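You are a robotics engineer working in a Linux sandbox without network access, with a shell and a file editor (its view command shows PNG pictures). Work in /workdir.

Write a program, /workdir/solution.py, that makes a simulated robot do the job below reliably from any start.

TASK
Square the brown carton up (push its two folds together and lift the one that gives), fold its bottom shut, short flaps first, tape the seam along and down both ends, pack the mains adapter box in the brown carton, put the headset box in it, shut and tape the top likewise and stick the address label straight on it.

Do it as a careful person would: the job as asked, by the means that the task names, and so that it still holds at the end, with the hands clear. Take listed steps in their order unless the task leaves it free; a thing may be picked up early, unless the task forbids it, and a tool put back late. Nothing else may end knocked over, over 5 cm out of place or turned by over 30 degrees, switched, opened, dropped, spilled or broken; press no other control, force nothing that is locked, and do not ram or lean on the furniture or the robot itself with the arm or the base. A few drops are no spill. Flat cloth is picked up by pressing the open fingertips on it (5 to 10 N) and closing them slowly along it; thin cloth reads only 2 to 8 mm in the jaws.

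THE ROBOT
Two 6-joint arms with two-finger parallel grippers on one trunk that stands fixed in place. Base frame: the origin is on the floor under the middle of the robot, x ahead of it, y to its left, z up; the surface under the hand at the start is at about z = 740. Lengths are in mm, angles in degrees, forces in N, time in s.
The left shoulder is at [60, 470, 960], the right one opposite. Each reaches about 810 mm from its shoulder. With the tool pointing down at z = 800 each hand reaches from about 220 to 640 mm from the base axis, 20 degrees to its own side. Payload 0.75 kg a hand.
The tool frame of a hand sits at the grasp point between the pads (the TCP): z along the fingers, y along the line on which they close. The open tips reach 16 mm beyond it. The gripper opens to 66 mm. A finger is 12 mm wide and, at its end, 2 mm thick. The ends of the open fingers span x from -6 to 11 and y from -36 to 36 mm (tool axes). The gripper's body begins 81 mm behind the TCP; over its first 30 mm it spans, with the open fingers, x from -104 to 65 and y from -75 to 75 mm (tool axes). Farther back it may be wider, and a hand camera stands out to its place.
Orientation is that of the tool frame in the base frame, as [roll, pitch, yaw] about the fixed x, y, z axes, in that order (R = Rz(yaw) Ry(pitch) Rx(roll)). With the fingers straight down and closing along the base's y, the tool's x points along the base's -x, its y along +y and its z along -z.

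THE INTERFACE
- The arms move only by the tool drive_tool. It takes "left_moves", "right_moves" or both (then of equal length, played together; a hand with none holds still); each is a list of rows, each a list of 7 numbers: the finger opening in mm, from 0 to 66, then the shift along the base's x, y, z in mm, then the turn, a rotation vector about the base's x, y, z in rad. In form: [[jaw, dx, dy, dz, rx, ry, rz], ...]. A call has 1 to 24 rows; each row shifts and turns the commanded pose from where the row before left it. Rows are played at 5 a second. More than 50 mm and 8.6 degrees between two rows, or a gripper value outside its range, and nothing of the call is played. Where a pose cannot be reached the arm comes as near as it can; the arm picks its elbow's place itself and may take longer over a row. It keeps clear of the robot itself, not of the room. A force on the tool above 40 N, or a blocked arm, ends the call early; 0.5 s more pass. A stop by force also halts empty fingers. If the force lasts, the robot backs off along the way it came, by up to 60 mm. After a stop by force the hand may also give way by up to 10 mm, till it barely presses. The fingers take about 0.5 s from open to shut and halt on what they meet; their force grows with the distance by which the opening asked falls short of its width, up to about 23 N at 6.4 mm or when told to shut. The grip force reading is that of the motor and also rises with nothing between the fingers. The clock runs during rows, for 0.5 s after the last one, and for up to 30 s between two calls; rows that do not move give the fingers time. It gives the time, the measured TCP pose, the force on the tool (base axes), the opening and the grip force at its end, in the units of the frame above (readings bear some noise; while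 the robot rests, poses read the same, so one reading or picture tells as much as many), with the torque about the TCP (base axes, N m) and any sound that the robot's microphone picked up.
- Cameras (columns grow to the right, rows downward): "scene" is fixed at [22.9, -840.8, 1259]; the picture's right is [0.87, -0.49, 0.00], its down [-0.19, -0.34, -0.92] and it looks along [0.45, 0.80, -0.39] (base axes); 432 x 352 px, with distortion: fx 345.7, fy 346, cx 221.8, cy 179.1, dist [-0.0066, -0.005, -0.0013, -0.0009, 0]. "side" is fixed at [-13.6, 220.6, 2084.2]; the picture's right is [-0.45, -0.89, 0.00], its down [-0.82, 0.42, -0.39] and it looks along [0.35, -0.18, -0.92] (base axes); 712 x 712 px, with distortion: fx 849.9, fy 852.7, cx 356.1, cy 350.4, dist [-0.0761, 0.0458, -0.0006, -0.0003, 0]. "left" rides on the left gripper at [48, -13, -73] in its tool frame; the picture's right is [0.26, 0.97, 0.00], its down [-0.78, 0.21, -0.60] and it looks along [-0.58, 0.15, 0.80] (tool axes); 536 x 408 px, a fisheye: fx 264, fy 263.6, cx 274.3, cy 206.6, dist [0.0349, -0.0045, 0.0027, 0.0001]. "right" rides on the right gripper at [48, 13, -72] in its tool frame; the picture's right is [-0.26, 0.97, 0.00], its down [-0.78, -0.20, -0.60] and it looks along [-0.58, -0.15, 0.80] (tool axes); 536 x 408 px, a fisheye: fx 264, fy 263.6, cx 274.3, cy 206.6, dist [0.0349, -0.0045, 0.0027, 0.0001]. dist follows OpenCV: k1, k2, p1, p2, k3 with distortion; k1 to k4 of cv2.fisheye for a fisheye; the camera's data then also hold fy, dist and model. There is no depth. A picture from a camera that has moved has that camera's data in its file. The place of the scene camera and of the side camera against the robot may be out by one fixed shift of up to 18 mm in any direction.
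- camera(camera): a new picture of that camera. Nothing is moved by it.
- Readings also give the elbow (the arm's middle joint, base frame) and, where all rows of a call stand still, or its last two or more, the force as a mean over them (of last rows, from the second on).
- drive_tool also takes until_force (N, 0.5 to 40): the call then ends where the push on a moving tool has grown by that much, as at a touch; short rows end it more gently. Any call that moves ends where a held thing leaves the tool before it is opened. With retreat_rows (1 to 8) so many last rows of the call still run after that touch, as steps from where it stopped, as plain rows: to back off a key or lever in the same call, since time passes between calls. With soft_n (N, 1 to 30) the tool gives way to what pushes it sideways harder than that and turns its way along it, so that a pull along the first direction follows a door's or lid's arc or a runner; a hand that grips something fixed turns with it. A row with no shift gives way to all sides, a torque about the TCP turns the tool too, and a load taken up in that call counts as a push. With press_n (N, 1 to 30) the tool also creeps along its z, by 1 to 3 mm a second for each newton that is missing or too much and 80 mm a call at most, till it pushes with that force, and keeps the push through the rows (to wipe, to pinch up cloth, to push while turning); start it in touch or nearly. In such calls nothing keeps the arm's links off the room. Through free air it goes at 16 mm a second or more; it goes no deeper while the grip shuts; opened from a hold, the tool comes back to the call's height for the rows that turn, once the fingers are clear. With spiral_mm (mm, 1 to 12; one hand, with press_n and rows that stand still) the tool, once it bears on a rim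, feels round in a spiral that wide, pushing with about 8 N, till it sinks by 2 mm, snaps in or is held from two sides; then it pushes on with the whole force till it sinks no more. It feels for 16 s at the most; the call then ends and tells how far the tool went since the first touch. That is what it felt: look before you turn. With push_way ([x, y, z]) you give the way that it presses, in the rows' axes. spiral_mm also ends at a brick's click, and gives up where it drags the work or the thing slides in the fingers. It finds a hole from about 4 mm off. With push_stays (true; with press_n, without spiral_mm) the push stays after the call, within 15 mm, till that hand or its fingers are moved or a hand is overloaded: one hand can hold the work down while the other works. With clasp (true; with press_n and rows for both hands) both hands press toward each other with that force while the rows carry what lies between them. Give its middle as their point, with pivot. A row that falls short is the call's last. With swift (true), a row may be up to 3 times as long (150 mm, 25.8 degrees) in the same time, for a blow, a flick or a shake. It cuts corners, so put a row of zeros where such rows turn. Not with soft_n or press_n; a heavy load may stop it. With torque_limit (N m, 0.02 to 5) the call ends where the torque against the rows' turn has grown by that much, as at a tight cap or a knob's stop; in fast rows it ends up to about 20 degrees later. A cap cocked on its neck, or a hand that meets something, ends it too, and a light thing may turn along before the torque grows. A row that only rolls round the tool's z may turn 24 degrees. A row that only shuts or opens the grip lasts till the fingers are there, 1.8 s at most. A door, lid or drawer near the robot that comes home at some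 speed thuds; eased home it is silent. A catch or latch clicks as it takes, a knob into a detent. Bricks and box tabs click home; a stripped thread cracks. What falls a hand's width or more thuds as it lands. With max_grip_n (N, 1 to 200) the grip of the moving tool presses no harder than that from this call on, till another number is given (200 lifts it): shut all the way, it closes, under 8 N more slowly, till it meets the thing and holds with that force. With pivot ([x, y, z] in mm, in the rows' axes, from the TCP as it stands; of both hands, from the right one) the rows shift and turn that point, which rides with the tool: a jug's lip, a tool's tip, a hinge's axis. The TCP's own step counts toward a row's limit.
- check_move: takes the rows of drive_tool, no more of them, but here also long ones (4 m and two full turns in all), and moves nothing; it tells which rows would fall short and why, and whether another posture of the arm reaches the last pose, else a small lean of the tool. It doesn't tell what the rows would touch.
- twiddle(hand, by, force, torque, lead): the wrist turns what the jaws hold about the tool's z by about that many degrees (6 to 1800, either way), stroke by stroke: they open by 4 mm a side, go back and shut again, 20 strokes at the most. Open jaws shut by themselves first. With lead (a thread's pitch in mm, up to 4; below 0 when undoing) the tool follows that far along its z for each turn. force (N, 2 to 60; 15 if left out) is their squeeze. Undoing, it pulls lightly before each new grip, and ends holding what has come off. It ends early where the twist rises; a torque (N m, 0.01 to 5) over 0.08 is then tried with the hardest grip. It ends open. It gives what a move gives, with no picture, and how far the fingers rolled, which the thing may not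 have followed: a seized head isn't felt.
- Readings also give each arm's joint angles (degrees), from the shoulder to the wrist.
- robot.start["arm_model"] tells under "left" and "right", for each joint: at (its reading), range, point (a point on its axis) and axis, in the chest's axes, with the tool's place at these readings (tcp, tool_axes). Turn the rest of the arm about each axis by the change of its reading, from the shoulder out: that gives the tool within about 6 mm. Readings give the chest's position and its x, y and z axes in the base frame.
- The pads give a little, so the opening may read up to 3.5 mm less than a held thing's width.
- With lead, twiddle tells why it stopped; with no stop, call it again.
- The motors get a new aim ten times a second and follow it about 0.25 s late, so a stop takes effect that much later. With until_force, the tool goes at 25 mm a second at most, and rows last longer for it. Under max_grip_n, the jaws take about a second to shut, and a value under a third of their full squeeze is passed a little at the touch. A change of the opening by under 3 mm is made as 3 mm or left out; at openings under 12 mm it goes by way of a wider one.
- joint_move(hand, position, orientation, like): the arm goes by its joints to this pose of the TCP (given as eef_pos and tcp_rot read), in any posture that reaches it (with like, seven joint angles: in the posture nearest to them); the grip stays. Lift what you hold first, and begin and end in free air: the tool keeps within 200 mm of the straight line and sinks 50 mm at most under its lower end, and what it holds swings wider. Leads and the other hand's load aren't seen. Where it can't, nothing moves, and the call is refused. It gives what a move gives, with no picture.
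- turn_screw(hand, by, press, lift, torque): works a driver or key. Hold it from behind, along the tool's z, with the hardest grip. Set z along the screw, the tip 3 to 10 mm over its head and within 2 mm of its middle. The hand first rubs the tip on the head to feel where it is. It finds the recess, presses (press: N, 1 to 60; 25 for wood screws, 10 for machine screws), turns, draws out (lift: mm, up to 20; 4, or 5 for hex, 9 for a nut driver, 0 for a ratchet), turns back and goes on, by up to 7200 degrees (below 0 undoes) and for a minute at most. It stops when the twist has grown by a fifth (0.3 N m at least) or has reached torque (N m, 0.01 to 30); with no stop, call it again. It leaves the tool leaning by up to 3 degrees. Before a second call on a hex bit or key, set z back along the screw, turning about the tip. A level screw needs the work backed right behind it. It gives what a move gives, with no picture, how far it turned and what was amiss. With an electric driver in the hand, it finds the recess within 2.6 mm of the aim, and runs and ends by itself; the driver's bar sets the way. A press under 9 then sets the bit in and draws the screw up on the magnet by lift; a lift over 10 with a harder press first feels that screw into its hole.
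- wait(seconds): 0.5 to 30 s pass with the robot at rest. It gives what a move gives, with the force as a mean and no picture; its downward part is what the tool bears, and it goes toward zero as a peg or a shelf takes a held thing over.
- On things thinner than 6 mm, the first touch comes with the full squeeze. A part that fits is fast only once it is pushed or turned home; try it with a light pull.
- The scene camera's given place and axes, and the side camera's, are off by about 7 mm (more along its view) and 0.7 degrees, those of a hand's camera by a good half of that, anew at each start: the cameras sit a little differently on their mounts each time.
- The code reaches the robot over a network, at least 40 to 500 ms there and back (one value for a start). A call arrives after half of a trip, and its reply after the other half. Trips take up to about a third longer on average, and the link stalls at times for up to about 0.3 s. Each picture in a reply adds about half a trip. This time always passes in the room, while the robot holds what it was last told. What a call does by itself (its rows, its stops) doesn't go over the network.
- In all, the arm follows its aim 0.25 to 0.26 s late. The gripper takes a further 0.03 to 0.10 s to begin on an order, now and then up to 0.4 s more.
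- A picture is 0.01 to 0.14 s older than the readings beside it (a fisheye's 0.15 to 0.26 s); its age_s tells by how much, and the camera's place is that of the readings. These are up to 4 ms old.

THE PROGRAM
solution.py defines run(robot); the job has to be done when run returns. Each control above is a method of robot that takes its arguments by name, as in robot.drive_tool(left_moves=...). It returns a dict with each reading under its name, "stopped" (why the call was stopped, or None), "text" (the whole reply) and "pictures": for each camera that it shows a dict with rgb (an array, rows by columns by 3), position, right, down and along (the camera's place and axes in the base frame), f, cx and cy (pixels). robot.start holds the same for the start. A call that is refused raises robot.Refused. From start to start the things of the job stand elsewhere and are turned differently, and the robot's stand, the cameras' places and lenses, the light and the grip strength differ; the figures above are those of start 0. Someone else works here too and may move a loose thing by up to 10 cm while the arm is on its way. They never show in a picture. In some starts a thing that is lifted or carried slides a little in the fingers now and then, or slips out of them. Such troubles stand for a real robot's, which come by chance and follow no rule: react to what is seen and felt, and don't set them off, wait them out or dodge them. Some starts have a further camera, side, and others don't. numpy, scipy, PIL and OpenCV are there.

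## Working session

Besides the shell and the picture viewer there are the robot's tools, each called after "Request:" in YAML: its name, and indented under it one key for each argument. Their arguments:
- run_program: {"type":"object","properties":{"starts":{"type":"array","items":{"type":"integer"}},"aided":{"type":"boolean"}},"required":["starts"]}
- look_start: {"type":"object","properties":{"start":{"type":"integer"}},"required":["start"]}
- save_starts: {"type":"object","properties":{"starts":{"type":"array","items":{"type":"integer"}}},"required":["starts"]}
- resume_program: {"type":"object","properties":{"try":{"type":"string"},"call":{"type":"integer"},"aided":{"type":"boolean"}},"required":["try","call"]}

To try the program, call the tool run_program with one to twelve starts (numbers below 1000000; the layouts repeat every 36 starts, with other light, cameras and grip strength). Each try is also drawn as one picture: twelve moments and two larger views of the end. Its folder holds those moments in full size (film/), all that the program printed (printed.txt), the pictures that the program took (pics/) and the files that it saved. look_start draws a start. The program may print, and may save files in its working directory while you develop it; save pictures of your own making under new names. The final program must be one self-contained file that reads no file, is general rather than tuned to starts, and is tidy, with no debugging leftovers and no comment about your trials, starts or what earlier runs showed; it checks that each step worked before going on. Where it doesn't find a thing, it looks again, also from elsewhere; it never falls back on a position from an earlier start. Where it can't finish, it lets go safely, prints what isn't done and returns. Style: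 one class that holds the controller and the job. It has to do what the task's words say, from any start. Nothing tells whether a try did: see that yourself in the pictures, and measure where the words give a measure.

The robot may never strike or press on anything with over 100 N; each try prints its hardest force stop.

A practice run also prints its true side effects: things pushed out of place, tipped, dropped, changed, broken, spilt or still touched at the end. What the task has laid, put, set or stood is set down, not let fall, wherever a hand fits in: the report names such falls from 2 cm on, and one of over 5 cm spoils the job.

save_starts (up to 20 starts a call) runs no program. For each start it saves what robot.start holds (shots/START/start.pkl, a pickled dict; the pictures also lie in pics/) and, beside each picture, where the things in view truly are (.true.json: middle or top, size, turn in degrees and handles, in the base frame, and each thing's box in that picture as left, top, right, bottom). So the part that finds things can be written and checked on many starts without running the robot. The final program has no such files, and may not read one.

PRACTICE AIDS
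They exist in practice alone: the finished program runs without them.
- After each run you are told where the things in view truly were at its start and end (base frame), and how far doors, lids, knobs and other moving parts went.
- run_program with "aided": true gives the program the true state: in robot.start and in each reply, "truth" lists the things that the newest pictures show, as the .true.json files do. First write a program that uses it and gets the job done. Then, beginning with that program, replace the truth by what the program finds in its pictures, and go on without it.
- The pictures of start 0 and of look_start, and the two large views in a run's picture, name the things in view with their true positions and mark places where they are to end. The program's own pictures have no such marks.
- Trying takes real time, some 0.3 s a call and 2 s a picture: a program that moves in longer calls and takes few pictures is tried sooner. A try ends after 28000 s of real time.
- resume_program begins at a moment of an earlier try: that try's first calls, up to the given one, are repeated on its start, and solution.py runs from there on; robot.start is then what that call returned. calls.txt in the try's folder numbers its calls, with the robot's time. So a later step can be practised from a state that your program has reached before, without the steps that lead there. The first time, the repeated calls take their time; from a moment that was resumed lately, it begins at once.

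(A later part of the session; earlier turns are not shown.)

View /workdir/view/a.png

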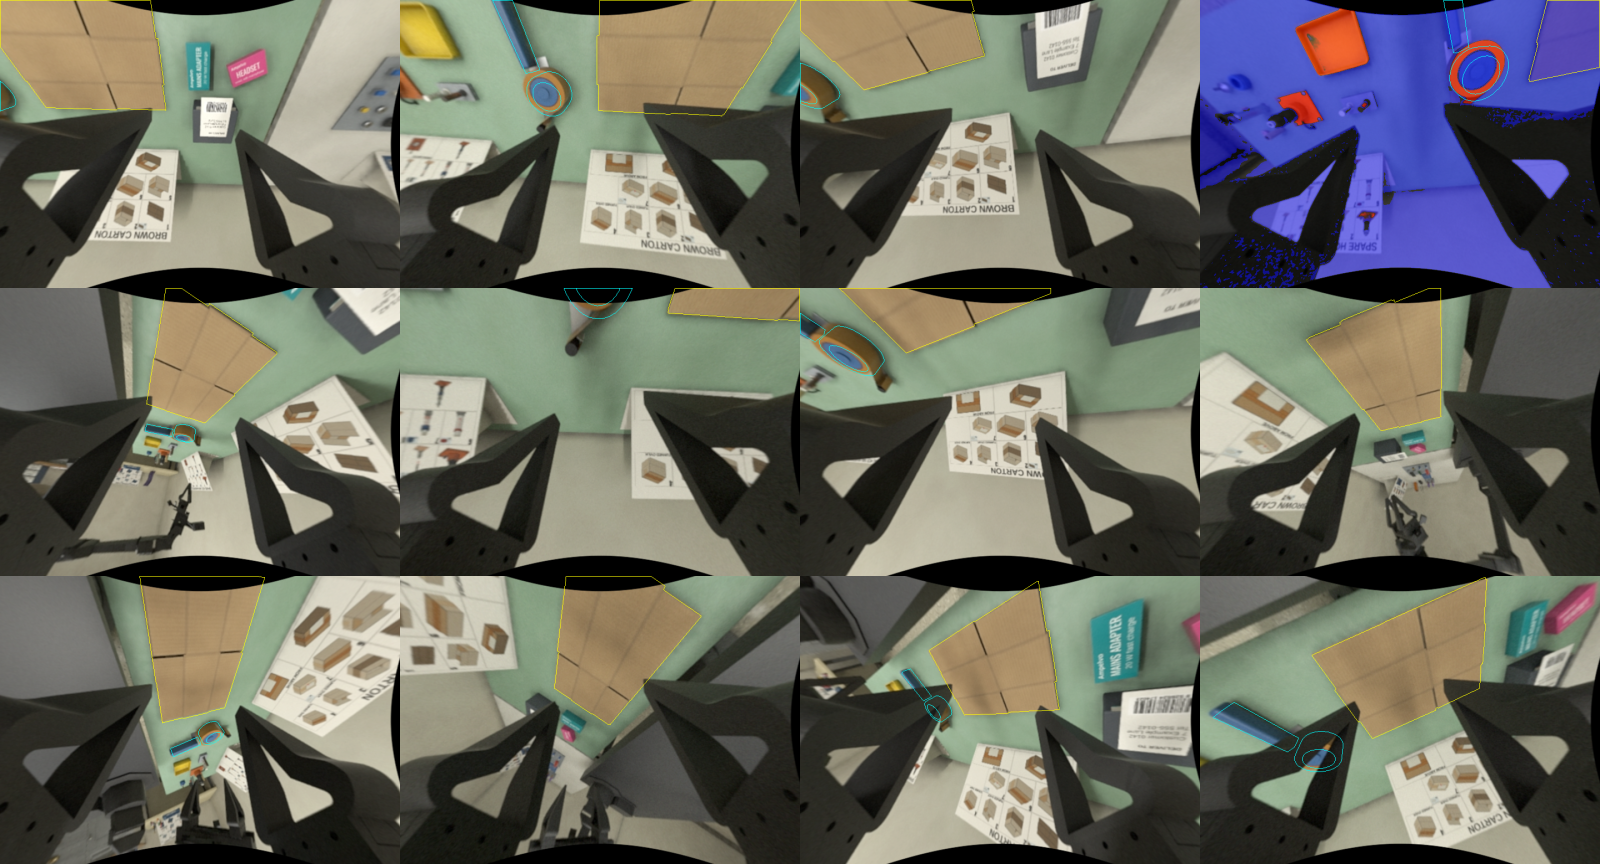

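```bash
cd /workdir; wc -l src/main.py tools/*.py
```

```text
   718 src/main.py
     5 tools/callat.py
    30 tools/dbg.py
   170 tools/dev.py
   144 tools/dev_old.py
    47 tools/dry.py
    21 tools/e1.py
    42 tools/e2.py
    31 tools/e3.py
    11 tools/film.py
    32 tools/geo.py
    11 tools/gun.py
   149 tools/job.py
    19 tools/kfit.py
    25 tools/layouts.py
    17 tools/lib0.py
    11 tools/rect.py
    29 tools/rep.py
    35 tools/scan.py
    23 tools/servo.py
    11 tools/show.py
    92 tools/sq.py
    13 tools/v.py
  1686 total
```

```bash
cd /workdir; cat src/main.py
```

```text
"""Erect, pack, tape and label the brown carton with two arms and the cameras on their hands.

Lengths are in mm, angles in degrees and forces in N, in the base frame unless said otherwise.
A place is (x, y, yaw). The carton's own frame has a along its seam (from the left hand's end to
the right hand's), b across it (away from the robot) and z up from the hinges of its upper flaps.
"""
import itertools
import math

import cv2
import numpy as np
from scipy.spatial.transform import Rotation


def vec(*values):
    return np.array(values, float)


def sin(angle):
    return math.sin(math.radians(angle))


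def cos(angle):
    return math.cos(math.radians(angle))


def cross(a, b):
    return vec(a[1] * b[2] - a[2] * b[1], a[2] * b[0] - a[0] * b[2], a[0] * b[1] - a[1] * b[0])


def norm(v):
    return math.sqrt(v @ v)


def unit(v):
    return v / (norm(v) + 1e-12)


def heading(yaw):
    return vec(cos(yaw), sin(yaw), 0)


def lean(toward, tilt):
    """The direction that leans by tilt from straight down toward a level direction."""
    return toward * sin(tilt) - Z * cos(tilt)


def rot(axis, angle):
    x, y, z = unit(axis)
    skew = np.array([[0, -z, y], [z, 0, -x], [-y, x, 0]])
    return EYE + sin(angle) * skew + (1 - cos(angle)) * skew @ skew


def rotvec(matrix):
    return Rotation.from_matrix(matrix).as_rotvec()


def frame(z, x):
    """The axes whose z is given and whose x lies as near as it can to the given one."""
    z = unit(z)
    x = unit(x - z * (x @ z))
    return np.array([x, cross(z, x), z]).T


def wrap(angle, period=360):
    return (angle + period / 2) % period - period / 2


def grid(*axes):
    return np.array(list(itertools.product(*axes)), float)


def disc(x, y, radius, *levels):
    return np.array([(x + radius * cos(a), y + radius * sin(a), z) for z in levels for a in range(0, 360, 12)])


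def placed(points, place, z):
    return points @ rot(Z, place[2]).T + vec(place[0], place[1], z)


EYE = np.eye(3)
X, Y, Z = EYE
HANDS = ("left", "right")
SIDE = {"left": -1, "right": 1}

# The arms: geometry, joint ranges and how far the soft joints give (degrees per N m).
SHOULDER = {"left": vec(60, 470, 960), "right": vec(60, -470, 960)}
UPPER_ARM, FOREARM, TOOL, REACH = 305.94, 300, 199.7, 599
LOWEST, HIGHEST = vec(-175, -104, 2, -175, -105, -175), vec(175, 70, 178, 175, 126, 175)
COMPLIANCE = vec(0.6, 0.4, 0.35, 0.7, 0.7, 2.5)

# The hand, in its tool frame.
TIP = vec(5, 0, 16)
FINGER = np.array([(x, y, z) for xs, y, z in (((-1, 11), 2, 16), ((-8, 14), 7, 0), ((-16, 18), 13, -20),
                                              ((-32, -5, 22), 24, -52)) for x in xs], float)
BODY = np.vstack([grid((-36, 22), range(-75, 76, 30), (-81, -111)), grid((-104, -70), (-22, 22), (-88, -125)),
                  grid((65,), (-26, 0, 26), (-70, -98)), grid((-28, 28), (-28, 28), (-150, -215))])

# Pictures are redrawn as by a pinhole camera; WOBBLE is how far a camera may be from where it is reckoned.
PICTURE, FOCAL, CENTRE = (720, 520), 240, vec(360, 260)
WOBBLE = vec(2.5, 2.5, 2.5, 0.35, 0.35, 0.35)

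# The things. The carton's upper hinges are at SLEEVE while it stands on open flaps, else at UPRIGHT.
TABLE, SLEEVE, UPRIGHT = 740, 916, 842
ADAPTER, HEADSET, LABEL, GUN = "mains adapter box", "headset box", "address label", "tape gun"
BOXES = {ADAPTER: ("teal", vec(100, 54, 36)), HEADSET: ("pink", vec(85, 52, 32))}
LABEL_Z, GUN_Z, GUN_WEIGHT = 815, 769, 4.3
ROLLER, NOSE = vec(141, -51, 0), vec(153, -14, -29)
GUN_PARTS = [("blue", grid((-153, -22), (-25, -3), (-16, 16))), ("blue", disc(39.5, 8.5, 37, 26)),
             ("orange", disc(39.5, 8.5, 53, -24, 25))]
GUN_BODY = np.vstack([disc(39.5, 8.5, 53, -27, 27)[::3], grid((100, 153), (-63, -20), (-29, 29))])
# Room that each thing takes: middle, half sizes, corner radius and height, in its own frame.
SOLIDS = {ADAPTER: [(0, 0, 50, 27, 0, 36)], HEADSET: [(0, 0, 42.5, 26, 0, 32)],
          LABEL: [(26, 0, 59, 60, 0, 75), (0, 0, 57, 38, 0, 77)],
          GUN: [(-88, -14, 66, 11, 0, 46), (39.5, 8.5, 0, 0, 53, 60), (110, -35, 43, 28, 0, 58)]}


class Packer:
    """The controller and the job."""

    def __init__(self, robot):
        self.robot = robot
        self.reading = robot.start
        self.heard = ""
        self.offset = {hand: np.zeros(6) for hand in HANDS}
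        self.aim, self.sent, self.push, self.drift, self.lens, self.mount, self.tint = ({} for _ in range(7))
        self.jaw = dict.fromkeys(HANDS, 66.0)
        for hand in HANDS:
            self.resync(hand)
            self.set_up_camera(hand)
        self.trial = None
        self.things, self.plan = {}, {}
        self.edge, self.free, self.backdrop = None, None, None
        self.top, self.carton, self.along, self.across = None, None, X, Y
        self.grip, self.gun_home = None, None

    # ---------------------------------------------------------------- kinematics

    @staticmethod
    def links(hand, q):
        """The tool's position and axes, and each joint's axis and a point on it."""
        side, shoulder = SIDE[hand], SHOULDER[hand]
        base = rot(Z, side * q[0])
        elbow = shoulder + base @ rot(Y, q[1]) @ vec(60, 0, 300)
        fore = base @ rot(Y, q[1] + q[2])
        wrist = elbow + FOREARM * fore[:, 2]
        rolled = fore @ rot(Z, side * q[3])
        axes = rolled @ rot(Y, q[4]) @ rot(Z, side * q[5])
        joints = np.array([side * Z, base[:, 1], base[:, 1], side * fore[:, 2], rolled[:, 1], side * axes[:, 2]])
        return wrist + TOOL * axes[:, 2], axes, joints, np.array([shoulder, shoulder, elbow, wrist, wrist, wrist])

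    def tool(self, hand, q=None):
        """The tool's position and axes at these joint angles, or where it is aimed."""
        return self.links(hand, self.aim[hand] if q is None else q)[:2]

    def joints(self, hand):
        return np.delete(vec(*self.reading[hand + "_joint angles"]), 2) + self.offset[hand]

    def fingertip(self, hand):
        position, axes = self.tool(hand, self.joints(hand))
        return position + axes @ TIP

    def gap(self, hand):
        return self.reading[hand + "_finger_gap"]

    def margin(self, hand, q):
        read = q - self.offset[hand]
        return min((read - LOWEST).min(), (HIGHEST - read).min())

    def solve(self, hand, position, axes, like=None):
        """Joint angles for a pose, and by how much the tool had to lean for the arm to reach it."""
        side, outward = SIDE[hand], position - SHOULDER[hand]
        for slack in range(26):
            leant = rot(cross(axes[:, 2], outward), slack) @ axes if slack else axes
            wrist = outward - TOOL * leant[:, 2]
            far = norm(wrist)
            if not 100 < far < REACH:
                continue
            turn, rise = np.degrees([math.atan2(wrist[1], wrist[0]), math.acos(wrist[2] / far)])
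            upper = math.degrees(math.acos((UPPER_ARM ** 2 + far ** 2 - FOREARM ** 2) / (2 * UPPER_ARM * far)))
            lower = math.degrees(math.acos((FOREARM ** 2 + far ** 2 - UPPER_ARM ** 2) / (2 * FOREARM * far)))
            m = (rot(Z, turn) @ rot(Y, rise + lower)).T @ leant
            postures = [np.r_[side * turn, rise - upper - 11.31, upper + lower + 11.31, np.degrees(
                [side * math.atan2(s * m[1, 2], s * m[0, 2]), s * math.acos(max(-1, min(1, m[2, 2]))),
                 side * math.atan2(s * m[2, 1], -s * m[2, 0])])] for s in ((1,) if like is None else (1, -1))]
            q = postures[0] if like is None else min(postures, key=lambda p: np.abs(p - like).sum())
            if self.margin(hand, q) > 1:
                return q, slack
        raise RuntimeError(f"the {hand} arm cannot reach {position.round()}")

    def command(self, hand, q, push):
        """The pose to command so that the soft joints come to q against weight, friction and a push."""
        position, axes, joints, points = self.links(hand, q)

        def torques(point, force):
            return (np.cross(point - points, force) * joints).sum(1) / 1000

        weight = sum(torques(point, -10 * mass * Z) * (np.arange(6) <= last) for mass, point, last in
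                     ((1.0, points[2], 1), (0.6, points[3], 2), (0.9, points[3] + 80 * axes[:, 2], 5)))
        bend = COMPLIANCE * (torques(position, push[:3]) + joints @ push[3:])
        friction = vec(0.32, 0.2, 0.28, 0.15, 0.15, 0.33) + abs(weight) * vec(0, 0.058, 0.055, 0, 0, 0)
        sag = -weight * vec(0, 0.13, 0.12, 0.6, 0.6, 0)
        if hand == "right" and self.grip is not None:
            load = COMPLIANCE * torques(position + axes @ vec(52, 0, 45), GUN_WEIGHT * Z)
            sag, friction = sag + load, friction + 0.15 * abs(load)
        change = q - self.aim[hand] + 0.3 * (bend - COMPLIANCE * (
            torques(position, self.push[hand][:3]) + joints @ self.push[hand][3:]))
        self.drift[hand] = np.clip(self.drift[hand] + change / 0.1, -1, 1)
        self.aim[hand], self.push[hand] = q, push
        return self.tool(hand, q - self.offset[hand] + bend + sag + friction * self.drift[hand])

    # ---------------------------------------------------------------- moving

    @staticmethod
    def pose(point, axes, jaw, force=np.zeros(3), part=TIP):
        """A waypoint that brings a part of the tool to a point and pushes there with a force."""
        arm = axes @ part
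        return point - arm, axes, jaw, np.r_[force, cross(arm, force) / 1000]

    def shifted(self, hand, shift, jaw=None):
        position, axes = self.tool(hand)
        return position + shift, axes, self.jaw[hand] if jaw is None else jaw, np.zeros(6)

    def note(self, reply):
        self.reading = reply
        self.heard += reply.get("heard") or ""

    def resync(self, hand):
        self.aim[hand], self.push[hand], self.drift[hand] = self.joints(hand), np.zeros(6), np.zeros(6)
        self.sent[hand] = self.tool(hand, self.aim[hand] - self.offset[hand])

    def anchor(self, hand, waypoint):
        """Go to a pose in free air by an absolute move, from which later rows are counted."""
        q = self.solve(hand, *waypoint[:2])[0]
        position, axes = self.sent[hand] = self.command(hand, q, np.zeros(6))
        self.note(self.robot.joint_move(
            hand=hand, position=position.tolist(), like=np.insert(q - self.offset[hand], 2, 0).tolist(),
            orientation=Rotation.from_matrix(axes).as_euler("xyz", degrees=True).tolist()))

    def play(self, paths, **options):
        """Drive the hands through lists of (joint angles, jaw, push)."""
        for first in range(0, max(map(len, paths.values())), 24):
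            rows = {hand + "_moves": [self.row(hand, *point) for point in path[first:first + 24]]
                    for hand, path in paths.items()}
            self.note(self.robot.drive_tool(**rows, **options))
            trouble = self.reading["stopped"] or next((key for key in self.reading if "out of reach" in key), None)
            if trouble:
                for hand in HANDS:
                    self.resync(hand)
                raise RuntimeError(f"a move was cut short ({trouble})")

    def row(self, hand, q, jaw, push):
        position, axes = self.command(hand, q, push)
        was_position, was_axes = self.sent[hand]
        shift, turn = position - was_position, rotvec(axes @ was_axes.T)
        shift, turn = unit(shift) * min(norm(shift), 49.5), unit(turn) * min(norm(turn), 0.149)
        self.sent[hand] = was_position + shift, Rotation.from_rotvec(turn).as_matrix() @ was_axes
        self.jaw[hand] = jaw
        return [float(jaw), *shift.tolist(), *turn.tolist()]

    def move(self, left=None, right=None, step=30, turn=6, **options):
        """Move one hand or both along straight lines through waypoints, by about step mm a row."""
        routes = {hand: route if isinstance(route, list) else [route]
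                  for hand, route in zip(HANDS, (left, right)) if route is not None}
        if self.trial is not None:
            for hand, route in routes.items():
                for waypoint in route:
                    self.imagine(hand, waypoint, self.aim[hand])
            return
        last = {hand: (*self.tool(hand), self.jaw[hand], self.push[hand]) for hand in routes}
        paths = {hand: [(self.aim[hand],)] for hand in routes}
        for goals in zip(*routes.values()):
            legs = {hand: (last[hand], goal, rotvec(goal[1] @ last[hand][1].T)) for hand, goal in zip(routes, goals)}
            count = math.ceil(max(max(norm(b[0] - a[0]) / step, math.degrees(norm(spin)) / turn,
                                      norm(b[3][:3] - a[3][:3]) / 2.5, 1) for a, b, spin in legs.values()) - 1e-6)
            for hand, (a, b, spin) in legs.items():
                for t in np.arange(1, count + 1) / count:
                    axes = rot(spin, t * math.degrees(norm(spin))) @ a[1]
                    q = self.solve(hand, a[0] + t * (b[0] - a[0]), axes, paths[hand][-1][0])[0]
                    self.expect(np.abs(q - paths[hand][-1][0]).max() < 60, f"the {hand} wrist would whirl round")
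                    paths[hand].append((q, b[2], a[3] + t * (b[3] - a[3])))
                last[hand] = b
        self.play({hand: path[1:] for hand, path in paths.items()}, **options)

    def both(self, waypoint, stages, **options):
        """Move both hands through waypoint(hand, *stage) for each stage."""
        self.move(*([waypoint(hand, *stage) for stage in stages] for hand in HANDS), **options)

    def swing(self, left=None, right=None):
        """Go by the joints through free air, arching over what stands in the way."""
        goals = {hand: goal for hand, goal in zip(HANDS, (left, right)) if goal is not None}
        if self.trial is not None:
            for hand, goal in goals.items():
                self.imagine(hand, goal, None)
            return
        curves = {hand: self.arch(hand, self.solve(hand, *goal[:2])[0]) for hand, goal in goals.items()}
        count = 1
        for hand, curve in curves.items():
            qs = np.array([curve(t) for t in np.linspace(0, 1, 13)])
            poses = [self.tool(hand, q) for q in qs]
            count = max(count, 12 * np.abs(np.diff(qs, axis=0)).max() / 9, *(
                12 * max(norm(b[0] - a[0]) / 34, norm(rotvec(b[1] @ a[1].T)) / 0.12) for a, b in zip(poses, poses[1:])))
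        times = np.arange(1, math.ceil(count) + 1) / math.ceil(count)
        self.play({hand: [(curve(t), goals[hand][2], np.zeros(6)) for t in times] for hand, curve in curves.items()})

    def arch(self, hand, goal):
        start = self.aim[hand]

        def curve(height):
            return lambda t: start + t * (goal - start) - vec(0, height * sin(180 * t), 0, 0, 0, 0)

        def cost(height):
            points = np.vstack([self.hand_points(hand, curve(height)(t), 66) for t in np.linspace(0.1, 0.9, 9)])
            return 0.3 * height + sum(max(0, 30 - room) for room in self.clearances(points, True).values())

        return curve(min(range(0, 25, 4), key=cost))

    def settle(self):
        self.note(self.robot.wait(seconds=0.5))
< truncated lines 320-471 >
...cv2.MORPH_ELLIPSE, (9, 9)))
            if name != "white":
                level[(light < -1.9) | ((light < -0.5) & (abs(r - 0.19) < 0.13) & (abs(b - 0.15) < 0.17))] = 0
            view[name] = level
        return view[name]

    def eye(self, view, error=np.zeros(12)):
        """A view's camera position and axes, given further errors of the joints and of the mount."""
        hand = view["hand"]
        position, axes = self.tool(hand, view["read"] + self.offset[hand] + error[:6])
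        place, turn = self.mount[hand]
        return position + axes @ (place + error[6:9]), axes @ rot(error[9:], norm(error[9:])) @ turn

    @staticmethod
    def project(points, eye, wobble=np.zeros(6)):
        seen = (points - eye[0]) @ eye[1] @ rot(wobble[3:], norm(wobble[3:])) + wobble[:3]
        return np.clip(CENTRE + FOCAL * seen[:, :2] / np.maximum(seen[:, 2:], 5), -4000, 4000)

    @staticmethod
    def outlines(parts, pixels):
        """For each colour of a shape: its silhouette, and the corners round each of its parts."""
        result, first = {}, 0
        for colour, part in parts:
            hull = first + cv2.convexHull(pixels[first:first + len(part)].astype(np.float32), returnPoints=False)[:, 0]
            if colour not in result:
                result[colour] = np.zeros(PICTURE[::-1], np.uint8), []
            cv2.fillConvexPoly(result[colour][0], np.round(8 * pixels[hull]).astype(np.int32), 1, shift=3)
            result[colour][1].append(hull)
            first += len(part)
        return result

    def coverage(self, views, parts):
        """Pixels of a shape's silhouette that have its colour, less those that have not."""
        points, total = np.vstack([part for _, part in parts]), 0
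        for view in views:
            for colour, (mask, _) in self.outlines(parts, self.project(points, self.eye(view))).items():
                total += cv2.mean(self.colour(view, colour), mask)[0] * cv2.countNonZero(mask)
        return total

    def edges(self, view, parts, pixels, reach):
        """Samples along a silhouette: two corners, the blend, the normal, and the way to the seen edge."""
        samples = []
        for colour, (mask, hulls) in self.outlines(parts, pixels).items():
            a, b = np.concatenate(hulls), np.concatenate([np.roll(hull, -1) for hull in hulls])
            length = np.hypot(*(pixels[b] - pixels[a]).T)
            count = np.minimum(length / 7 + 0.7, 80).astype(int)
            k = np.repeat(np.arange(len(a)), count)
            t = ((np.arange(len(k)) - (np.cumsum(count) - count)[k] + 0.5) / count[k])[:, None]
            a, b = a[k], b[k]
            point = pixels[a] * (1 - t) + pixels[b] * t
            normal = (pixels[b] - pixels[a])[:, ::-1] * (1, -1) / length[k, None]
            keep = np.flatnonzero((np.abs(point - CENTRE) < CENTRE - 6).all(1))
            beyond = np.round(point[keep] + 2 * normal[keep]).astype(int)
            keep = keep[mask[beyond[:, 1], beyond[:, 0]] == 0]
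            if not len(keep):
                continue
            steps = np.arange(-reach - 3, reach + 4)
            line = (point[keep, None] + steps[:, None] * normal[keep, None]).astype(np.float32)
            level = cv2.remap(self.colour(view, colour), line, None, cv2.INTER_LINEAR)
            inner, outer = level[:, 3:-4], level[:, 4:-3]
            crossing = (inner > 0) & (outer <= 0) & (level[:, :-7] > 0.3) & (level[:, 7:] < -0.3)
            way = np.where(crossing, steps[3:-4] + inner / np.maximum(inner - outer, 1e-6), np.inf)
            way = way[np.arange(len(way)), np.abs(way).argmin(1)]
            known = np.isfinite(way) | (np.abs(level[:, [reach, reach + 6]]) > 0.3).all(1)
            samples.append(np.column_stack([a[keep], b[keep], t[keep], normal[keep], way])[known])
        return np.vstack(samples) if samples else np.zeros((0, 6))

    def fit(self, views, shape, guess, spread, reaches=(24, 14, 8, 5, 4, 4), eye=None):
        """Fit shape(values) to the edges in the views. Gives the values, and how many edge samples
        agree with them and what share that is."""
        size = len(guess)
        spread = np.r_[spread, np.tile(WOBBLE, len(views))]
        guess, moved = np.r_[guess, np.zeros(6 * len(views))], np.zeros(len(spread))
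        for reach in reaches:
            values = guess + moved * spread
            trials = np.vstack([values + 0.01 * np.diag(spread), values])
            parts = shape(values[:size])
            clouds = [np.vstack([part for _, part in shape(trial[:size])]) for trial in trials[:size]]
            cloud, slopes, ways, looked = np.vstack([part for _, part in parts]), [], [], 0
            for i, view in enumerate(views):
                own = slice(size + 6 * i, size + 6 * i + 6)
                camera = eye(view, values) if eye else self.eye(view)
                pixels = self.project(cloud, camera, values[own])
                samples = self.edges(view, parts, pixels, reach)
                looked += len(samples)
                samples = samples[np.isfinite(samples[:, 5])]
                a, b, t = samples[:, 0].astype(int), samples[:, 1].astype(int), samples[:, 2:3]
                slope = np.zeros((len(samples), len(values)))
                for j in (*range(size), *range(own.start, own.stop)):
                    shift = self.project(clouds[j] if j < size else cloud, eye(view, trials[j]) if eye else camera,
                                         trials[j, own]) - pixels
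                    slope[:, j] = 100 * ((shift[a] * (1 - t) + shift[b] * t) * samples[:, 3:5]).sum(1)
                slopes.append(slope)
                ways.append(samples[:, 5])
            slope, way, step = np.vstack(slopes), np.concatenate(ways), np.zeros(len(values))
            for scale in (reach, reach / 2, reach / 3, reach / 4):
                weighted = slope.T / (1 + ((way - slope @ step) / scale) ** 2) / max(2, reach / 2) ** 2
                step = np.linalg.solve(weighted @ slope + np.eye(len(values)), weighted @ way - moved)
            moved += step
        agree = int((np.abs(way - slope @ step) < 2).sum())
        return (guess + moved * spread)[:size], agree, agree / max(looked, 1)

    def locate(self, views, shape, guesses, spread, tries=3):
        """The best fit that starts from one of the most promising guesses."""
        guesses = sorted(guesses, key=lambda guess: -self.coverage(views, shape(guess)))[:tries]
        fits = [self.fit(views, shape, guess, spread) for guess in guesses]
        return max(fits, key=lambda fit: fit[1] * fit[2] ** 2, default=(None, 0, 0))

    def blobs(self, views, colour, z, least, most):
        """The middles of patches of a colour that, at height z, have an area within bounds."""
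        found = []
        for view in views:
            count, _, stats, middles = cv2.connectedComponentsWithStats((self.colour(view, colour) > 0).astype(np.uint8))
            position, axes = self.eye(view)
            for area, middle in zip(stats[1:count, 4], middles[1:]):
                ray = axes @ np.r_[(middle - CENTRE) / FOCAL, 1]
                if area > 60 and ray[2] < -0.4:
                    depth = (z - position[2]) / ray[2]
                    point = (position + depth * ray)[:2]
                    if (least < area * (depth / FOCAL) ** 2 / -ray[2] < most and 170 < point[0] < 800
                            and -800 < point[1] < 520 and all(norm(point - other) > 25 for other in found)):
                        found.append(point)
        return found

    def carton_shape(self, carton):
        """The carton's walls and flaps; with no top height it lies on a long wall."""
        x, y, yaw, skew = carton[:4]
        long, short = 110 * X, 75 * heading(skew)
        corners, unit_block, parts = (-long - short, long - short, long + short, short - long), grid(*[(0, 1)] * 3), []
        for i, fold in enumerate(carton[4:8]):
            a, b, half = corners[i], corners[(i + 1) % 4], 46.5 if i % 2 else 50.5
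            run = unit(b - a)
            out = cross(run, Z)
            wall = np.array([b - a + 2 * run, 3.5 * out, (2 * half + (5 * (i % 2) + 1) * (self.top == UPRIGHT)) * -Z])
            parts.append(a - run + half * Z + unit_block @ wall)
            for up, angle in ((Z, fold), (-Z, 0))[:1 if self.top == UPRIGHT else 2]:
                face = cos(angle) * out + sin(angle) * up
                flap = np.array([b - a - 7 * run, 3.5 * face, 75 * (cos(angle) * up - sin(angle) * out)])
                parts.append(a + 3.5 * run + 1.75 * (out - face) + half * up + unit_block @ flap)
        if self.top is None:
            axes, middle = rot(Z, yaw) @ rot(X, 90), vec(x, y, TABLE + 3.5 + 75 * sin(skew))
        else:
            axes, middle = rot(Z, yaw), vec(x, y, self.top - 50.5)
        return [("card", middle + part @ axes.T) for part in parts]

    @staticmethod
    def thing_shape(name, place, floor=TABLE):
        if name == GUN:
            return [(colour, placed(part, place, GUN_Z)) for colour, part in GUN_PARTS]
        if name == LABEL:
            return [("white", placed(grid((-57, 57), (-38, 38), (0,)), place, LABEL_Z + floor - TABLE))]
        colour, size = BOXES[name]
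        return [(colour, placed(grid((-0.5, 0.5), (-0.5, 0.5), (0, 1)) * size, place, floor))]

    def find(self, name, views, near=None, floor=TABLE):
        """The place of a box, the label or the gun in these views, or None."""
        def shape(place):
            return self.thing_shape(name, place, floor)

        if near is not None:
            place, agree, share = self.fit(views, shape, near, vec(20, 20, 12))
            if agree > 15 and share > 0.75:
                return place
        if name == GUN:
            guesses = [np.r_[middle - (rot(Z, yaw) @ vec(39.5, 8.5, 0))[:2], yaw]
                       for middle in self.blobs(views, "orange", GUN_Z + 20, 2000, 14000) for yaw in range(-180, 180, 12)]
        else:
            colour, z = ("white", LABEL_Z + floor - TABLE) if name == LABEL else (BOXES[name][0], floor + 25)
            guesses = [np.r_[middle, yaw] for middle in self.blobs(views, colour, z, 2000, 12000)
                       for yaw in range(-90, 90, 15)]
        if near is not None:
            guesses = [guess for guess in guesses if norm(guess[:2] - near[:2]) < 180]
        place, agree, share = self.locate(views, shape, guesses, vec(20, 20, 12), 6 if name == LABEL else 3)
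        return place if agree > 15 and share > 0.6 else None

    def calibrate(self, views):
        """Find the errors of the joint readings and camera mounts from views of the flat carton."""
        def shape(values):
            return self.carton_shape(np.r_[values[:3], 2, np.zeros(4)])

        def eye(view, values):
            return self.eye(view, values[3:15] if view["hand"] == "left" else values[15:27])

        errors = vec(1.2, 0.4, 0.5, 3, 3, 3, 3, 3, 3, 0.35, 0.35, 0.35)
        values, agree, share = self.fit(views, shape, np.r_[self.carton[:3], np.zeros(24)],
                                        np.r_[40, 40, 10, errors, errors], (50, 40, 28, 18, 12, 8, 5, 4, 4), eye)
        self.expect(agree > 200 and share > 0.7, "the flat carton's outline is not clear")
        for hand, error in zip(HANDS, values[3:].reshape(2, 12)):
            place, turn = self.mount[hand]
            self.mount[hand] = place + error[6:9], rot(error[9:], norm(error[9:])) @ turn
            self.offset[hand], self.aim[hand] = self.offset[hand] + error[:6], self.aim[hand] + error[:6]
        self.assume(np.r_[values[:3], 2], None)

    def find_flat_carton(self, views):
        def shape(place):
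            return self.carton_shape(np.r_[place, 2, np.zeros(4)])

        guesses = [np.r_[middle + shift, yaw] for middle in self.blobs(views, "card", TABLE, 20000, 130000)
                   for shift in grid((-40, 0, 40), (-40, 0, 40)) for yaw in range(-170, 0, 20)]
        self.expect(guesses, "the carton is not in view")
        self.assume(np.r_[max(guesses, key=lambda guess: self.coverage(views, shape(guess))), 2], None)

    def map_table(self, views):
        """Find the table's front edge, its bare parts and the foot of what stands at its back."""
        xs, ys = np.arange(100, 900, 10), np.arange(-800, 560, 10)
        cells, votes = grid(xs, ys, (TABLE,)), []
        for view in views:
            eye = self.eye(view)
            pixels = np.where(((cells - eye[0]) @ eye[1][:, 2:] > 20), self.project(cells, eye), -9)
            votes.append(cv2.remap(self.colour(view, "table"), pixels.reshape(len(xs), -1, 2).astype(np.float32), None,
                                   cv2.INTER_LINEAR))
        votes = np.array(votes)
        bare = cv2.morphologyEx((votes.max(0) > 0.5).astype(np.uint8), cv2.MORPH_OPEN, np.ones((3, 3), np.uint8))
        columns = bare.sum(0) > 8
        self.expect(columns.any(), "the table is not in view")
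        self.edge = float(np.percentile(xs[bare.argmax(0)][columns], 30))
        self.free = cells[cv2.distanceTransform(bare, cv2.DIST_L2, 5).ravel() > 5, :2]
        hidden = (bare == 0) & (votes.sum(0) < -0.5) & (xs[:, None] > self.edge + 300) & columns
        corners = np.vstack([part for _, part in self.carton_shape(self.carton)])[:, :2]
        for middle, radius in [(self.carton[:2], 0)] + [(place[:2], 110) for place in self.things.values()]:
            hidden &= (np.hypot(*(cells[:, :2] - middle).T) > radius).reshape(hidden.shape)
        hidden = hidden.astype(np.uint8)
        outline = cv2.convexHull(((corners - (xs[0], ys[0])) / 10)[:, ::-1].round().astype(np.int32))
        cv2.fillConvexPoly(hidden, outline, 0)
        hidden = cv2.morphologyEx(hidden, cv2.MORPH_OPEN, np.ones((5, 7), np.uint8))
        self.backdrop = ys, np.where(hidden.any(0), xs[hidden.argmax(0)] - 5, 1000)

    def survey(self):
        """Look over the table, calibrate the arms on the flat carton and find the things."""
        views = []
        for hand in HANDS:
            self.anchor(hand, self.viewpoint(hand, vec(420, -190 * SIDE[hand], TABLE), 15 * SIDE[hand], 15, 410))
        views += self.snap(*HANDS)
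        self.find_flat_carton(views)
        middle = self.at(0, 0, 0)
        for left, right in (((vec(560, 100, TABLE), -30, 25, 400), (vec(470, -520, TABLE), 0, 15, 400)),
                            ((middle, -80, 42, 420), (vec(640, -330, TABLE), 15, 32, 400)),
                            ((vec(620, -60, TABLE), -35, 42, 430), (middle, 85, 42, 420)),
                            ((middle, -50, 32, 380, 55), (middle, 75, 35, 400, -55)),
                            ((middle, -85, 38, 400, -50), (middle, 40, 25, 360, 50))):
            self.swing(self.viewpoint("left", *left), self.viewpoint("right", *right))
            views += self.snap(*HANDS)
        self.calibrate(views)
        for name in (ADAPTER, HEADSET, LABEL, GUN):
            place = self.find(name, views)
            if place is not None:
                self.things[name] = place
        self.map_table(views)
```

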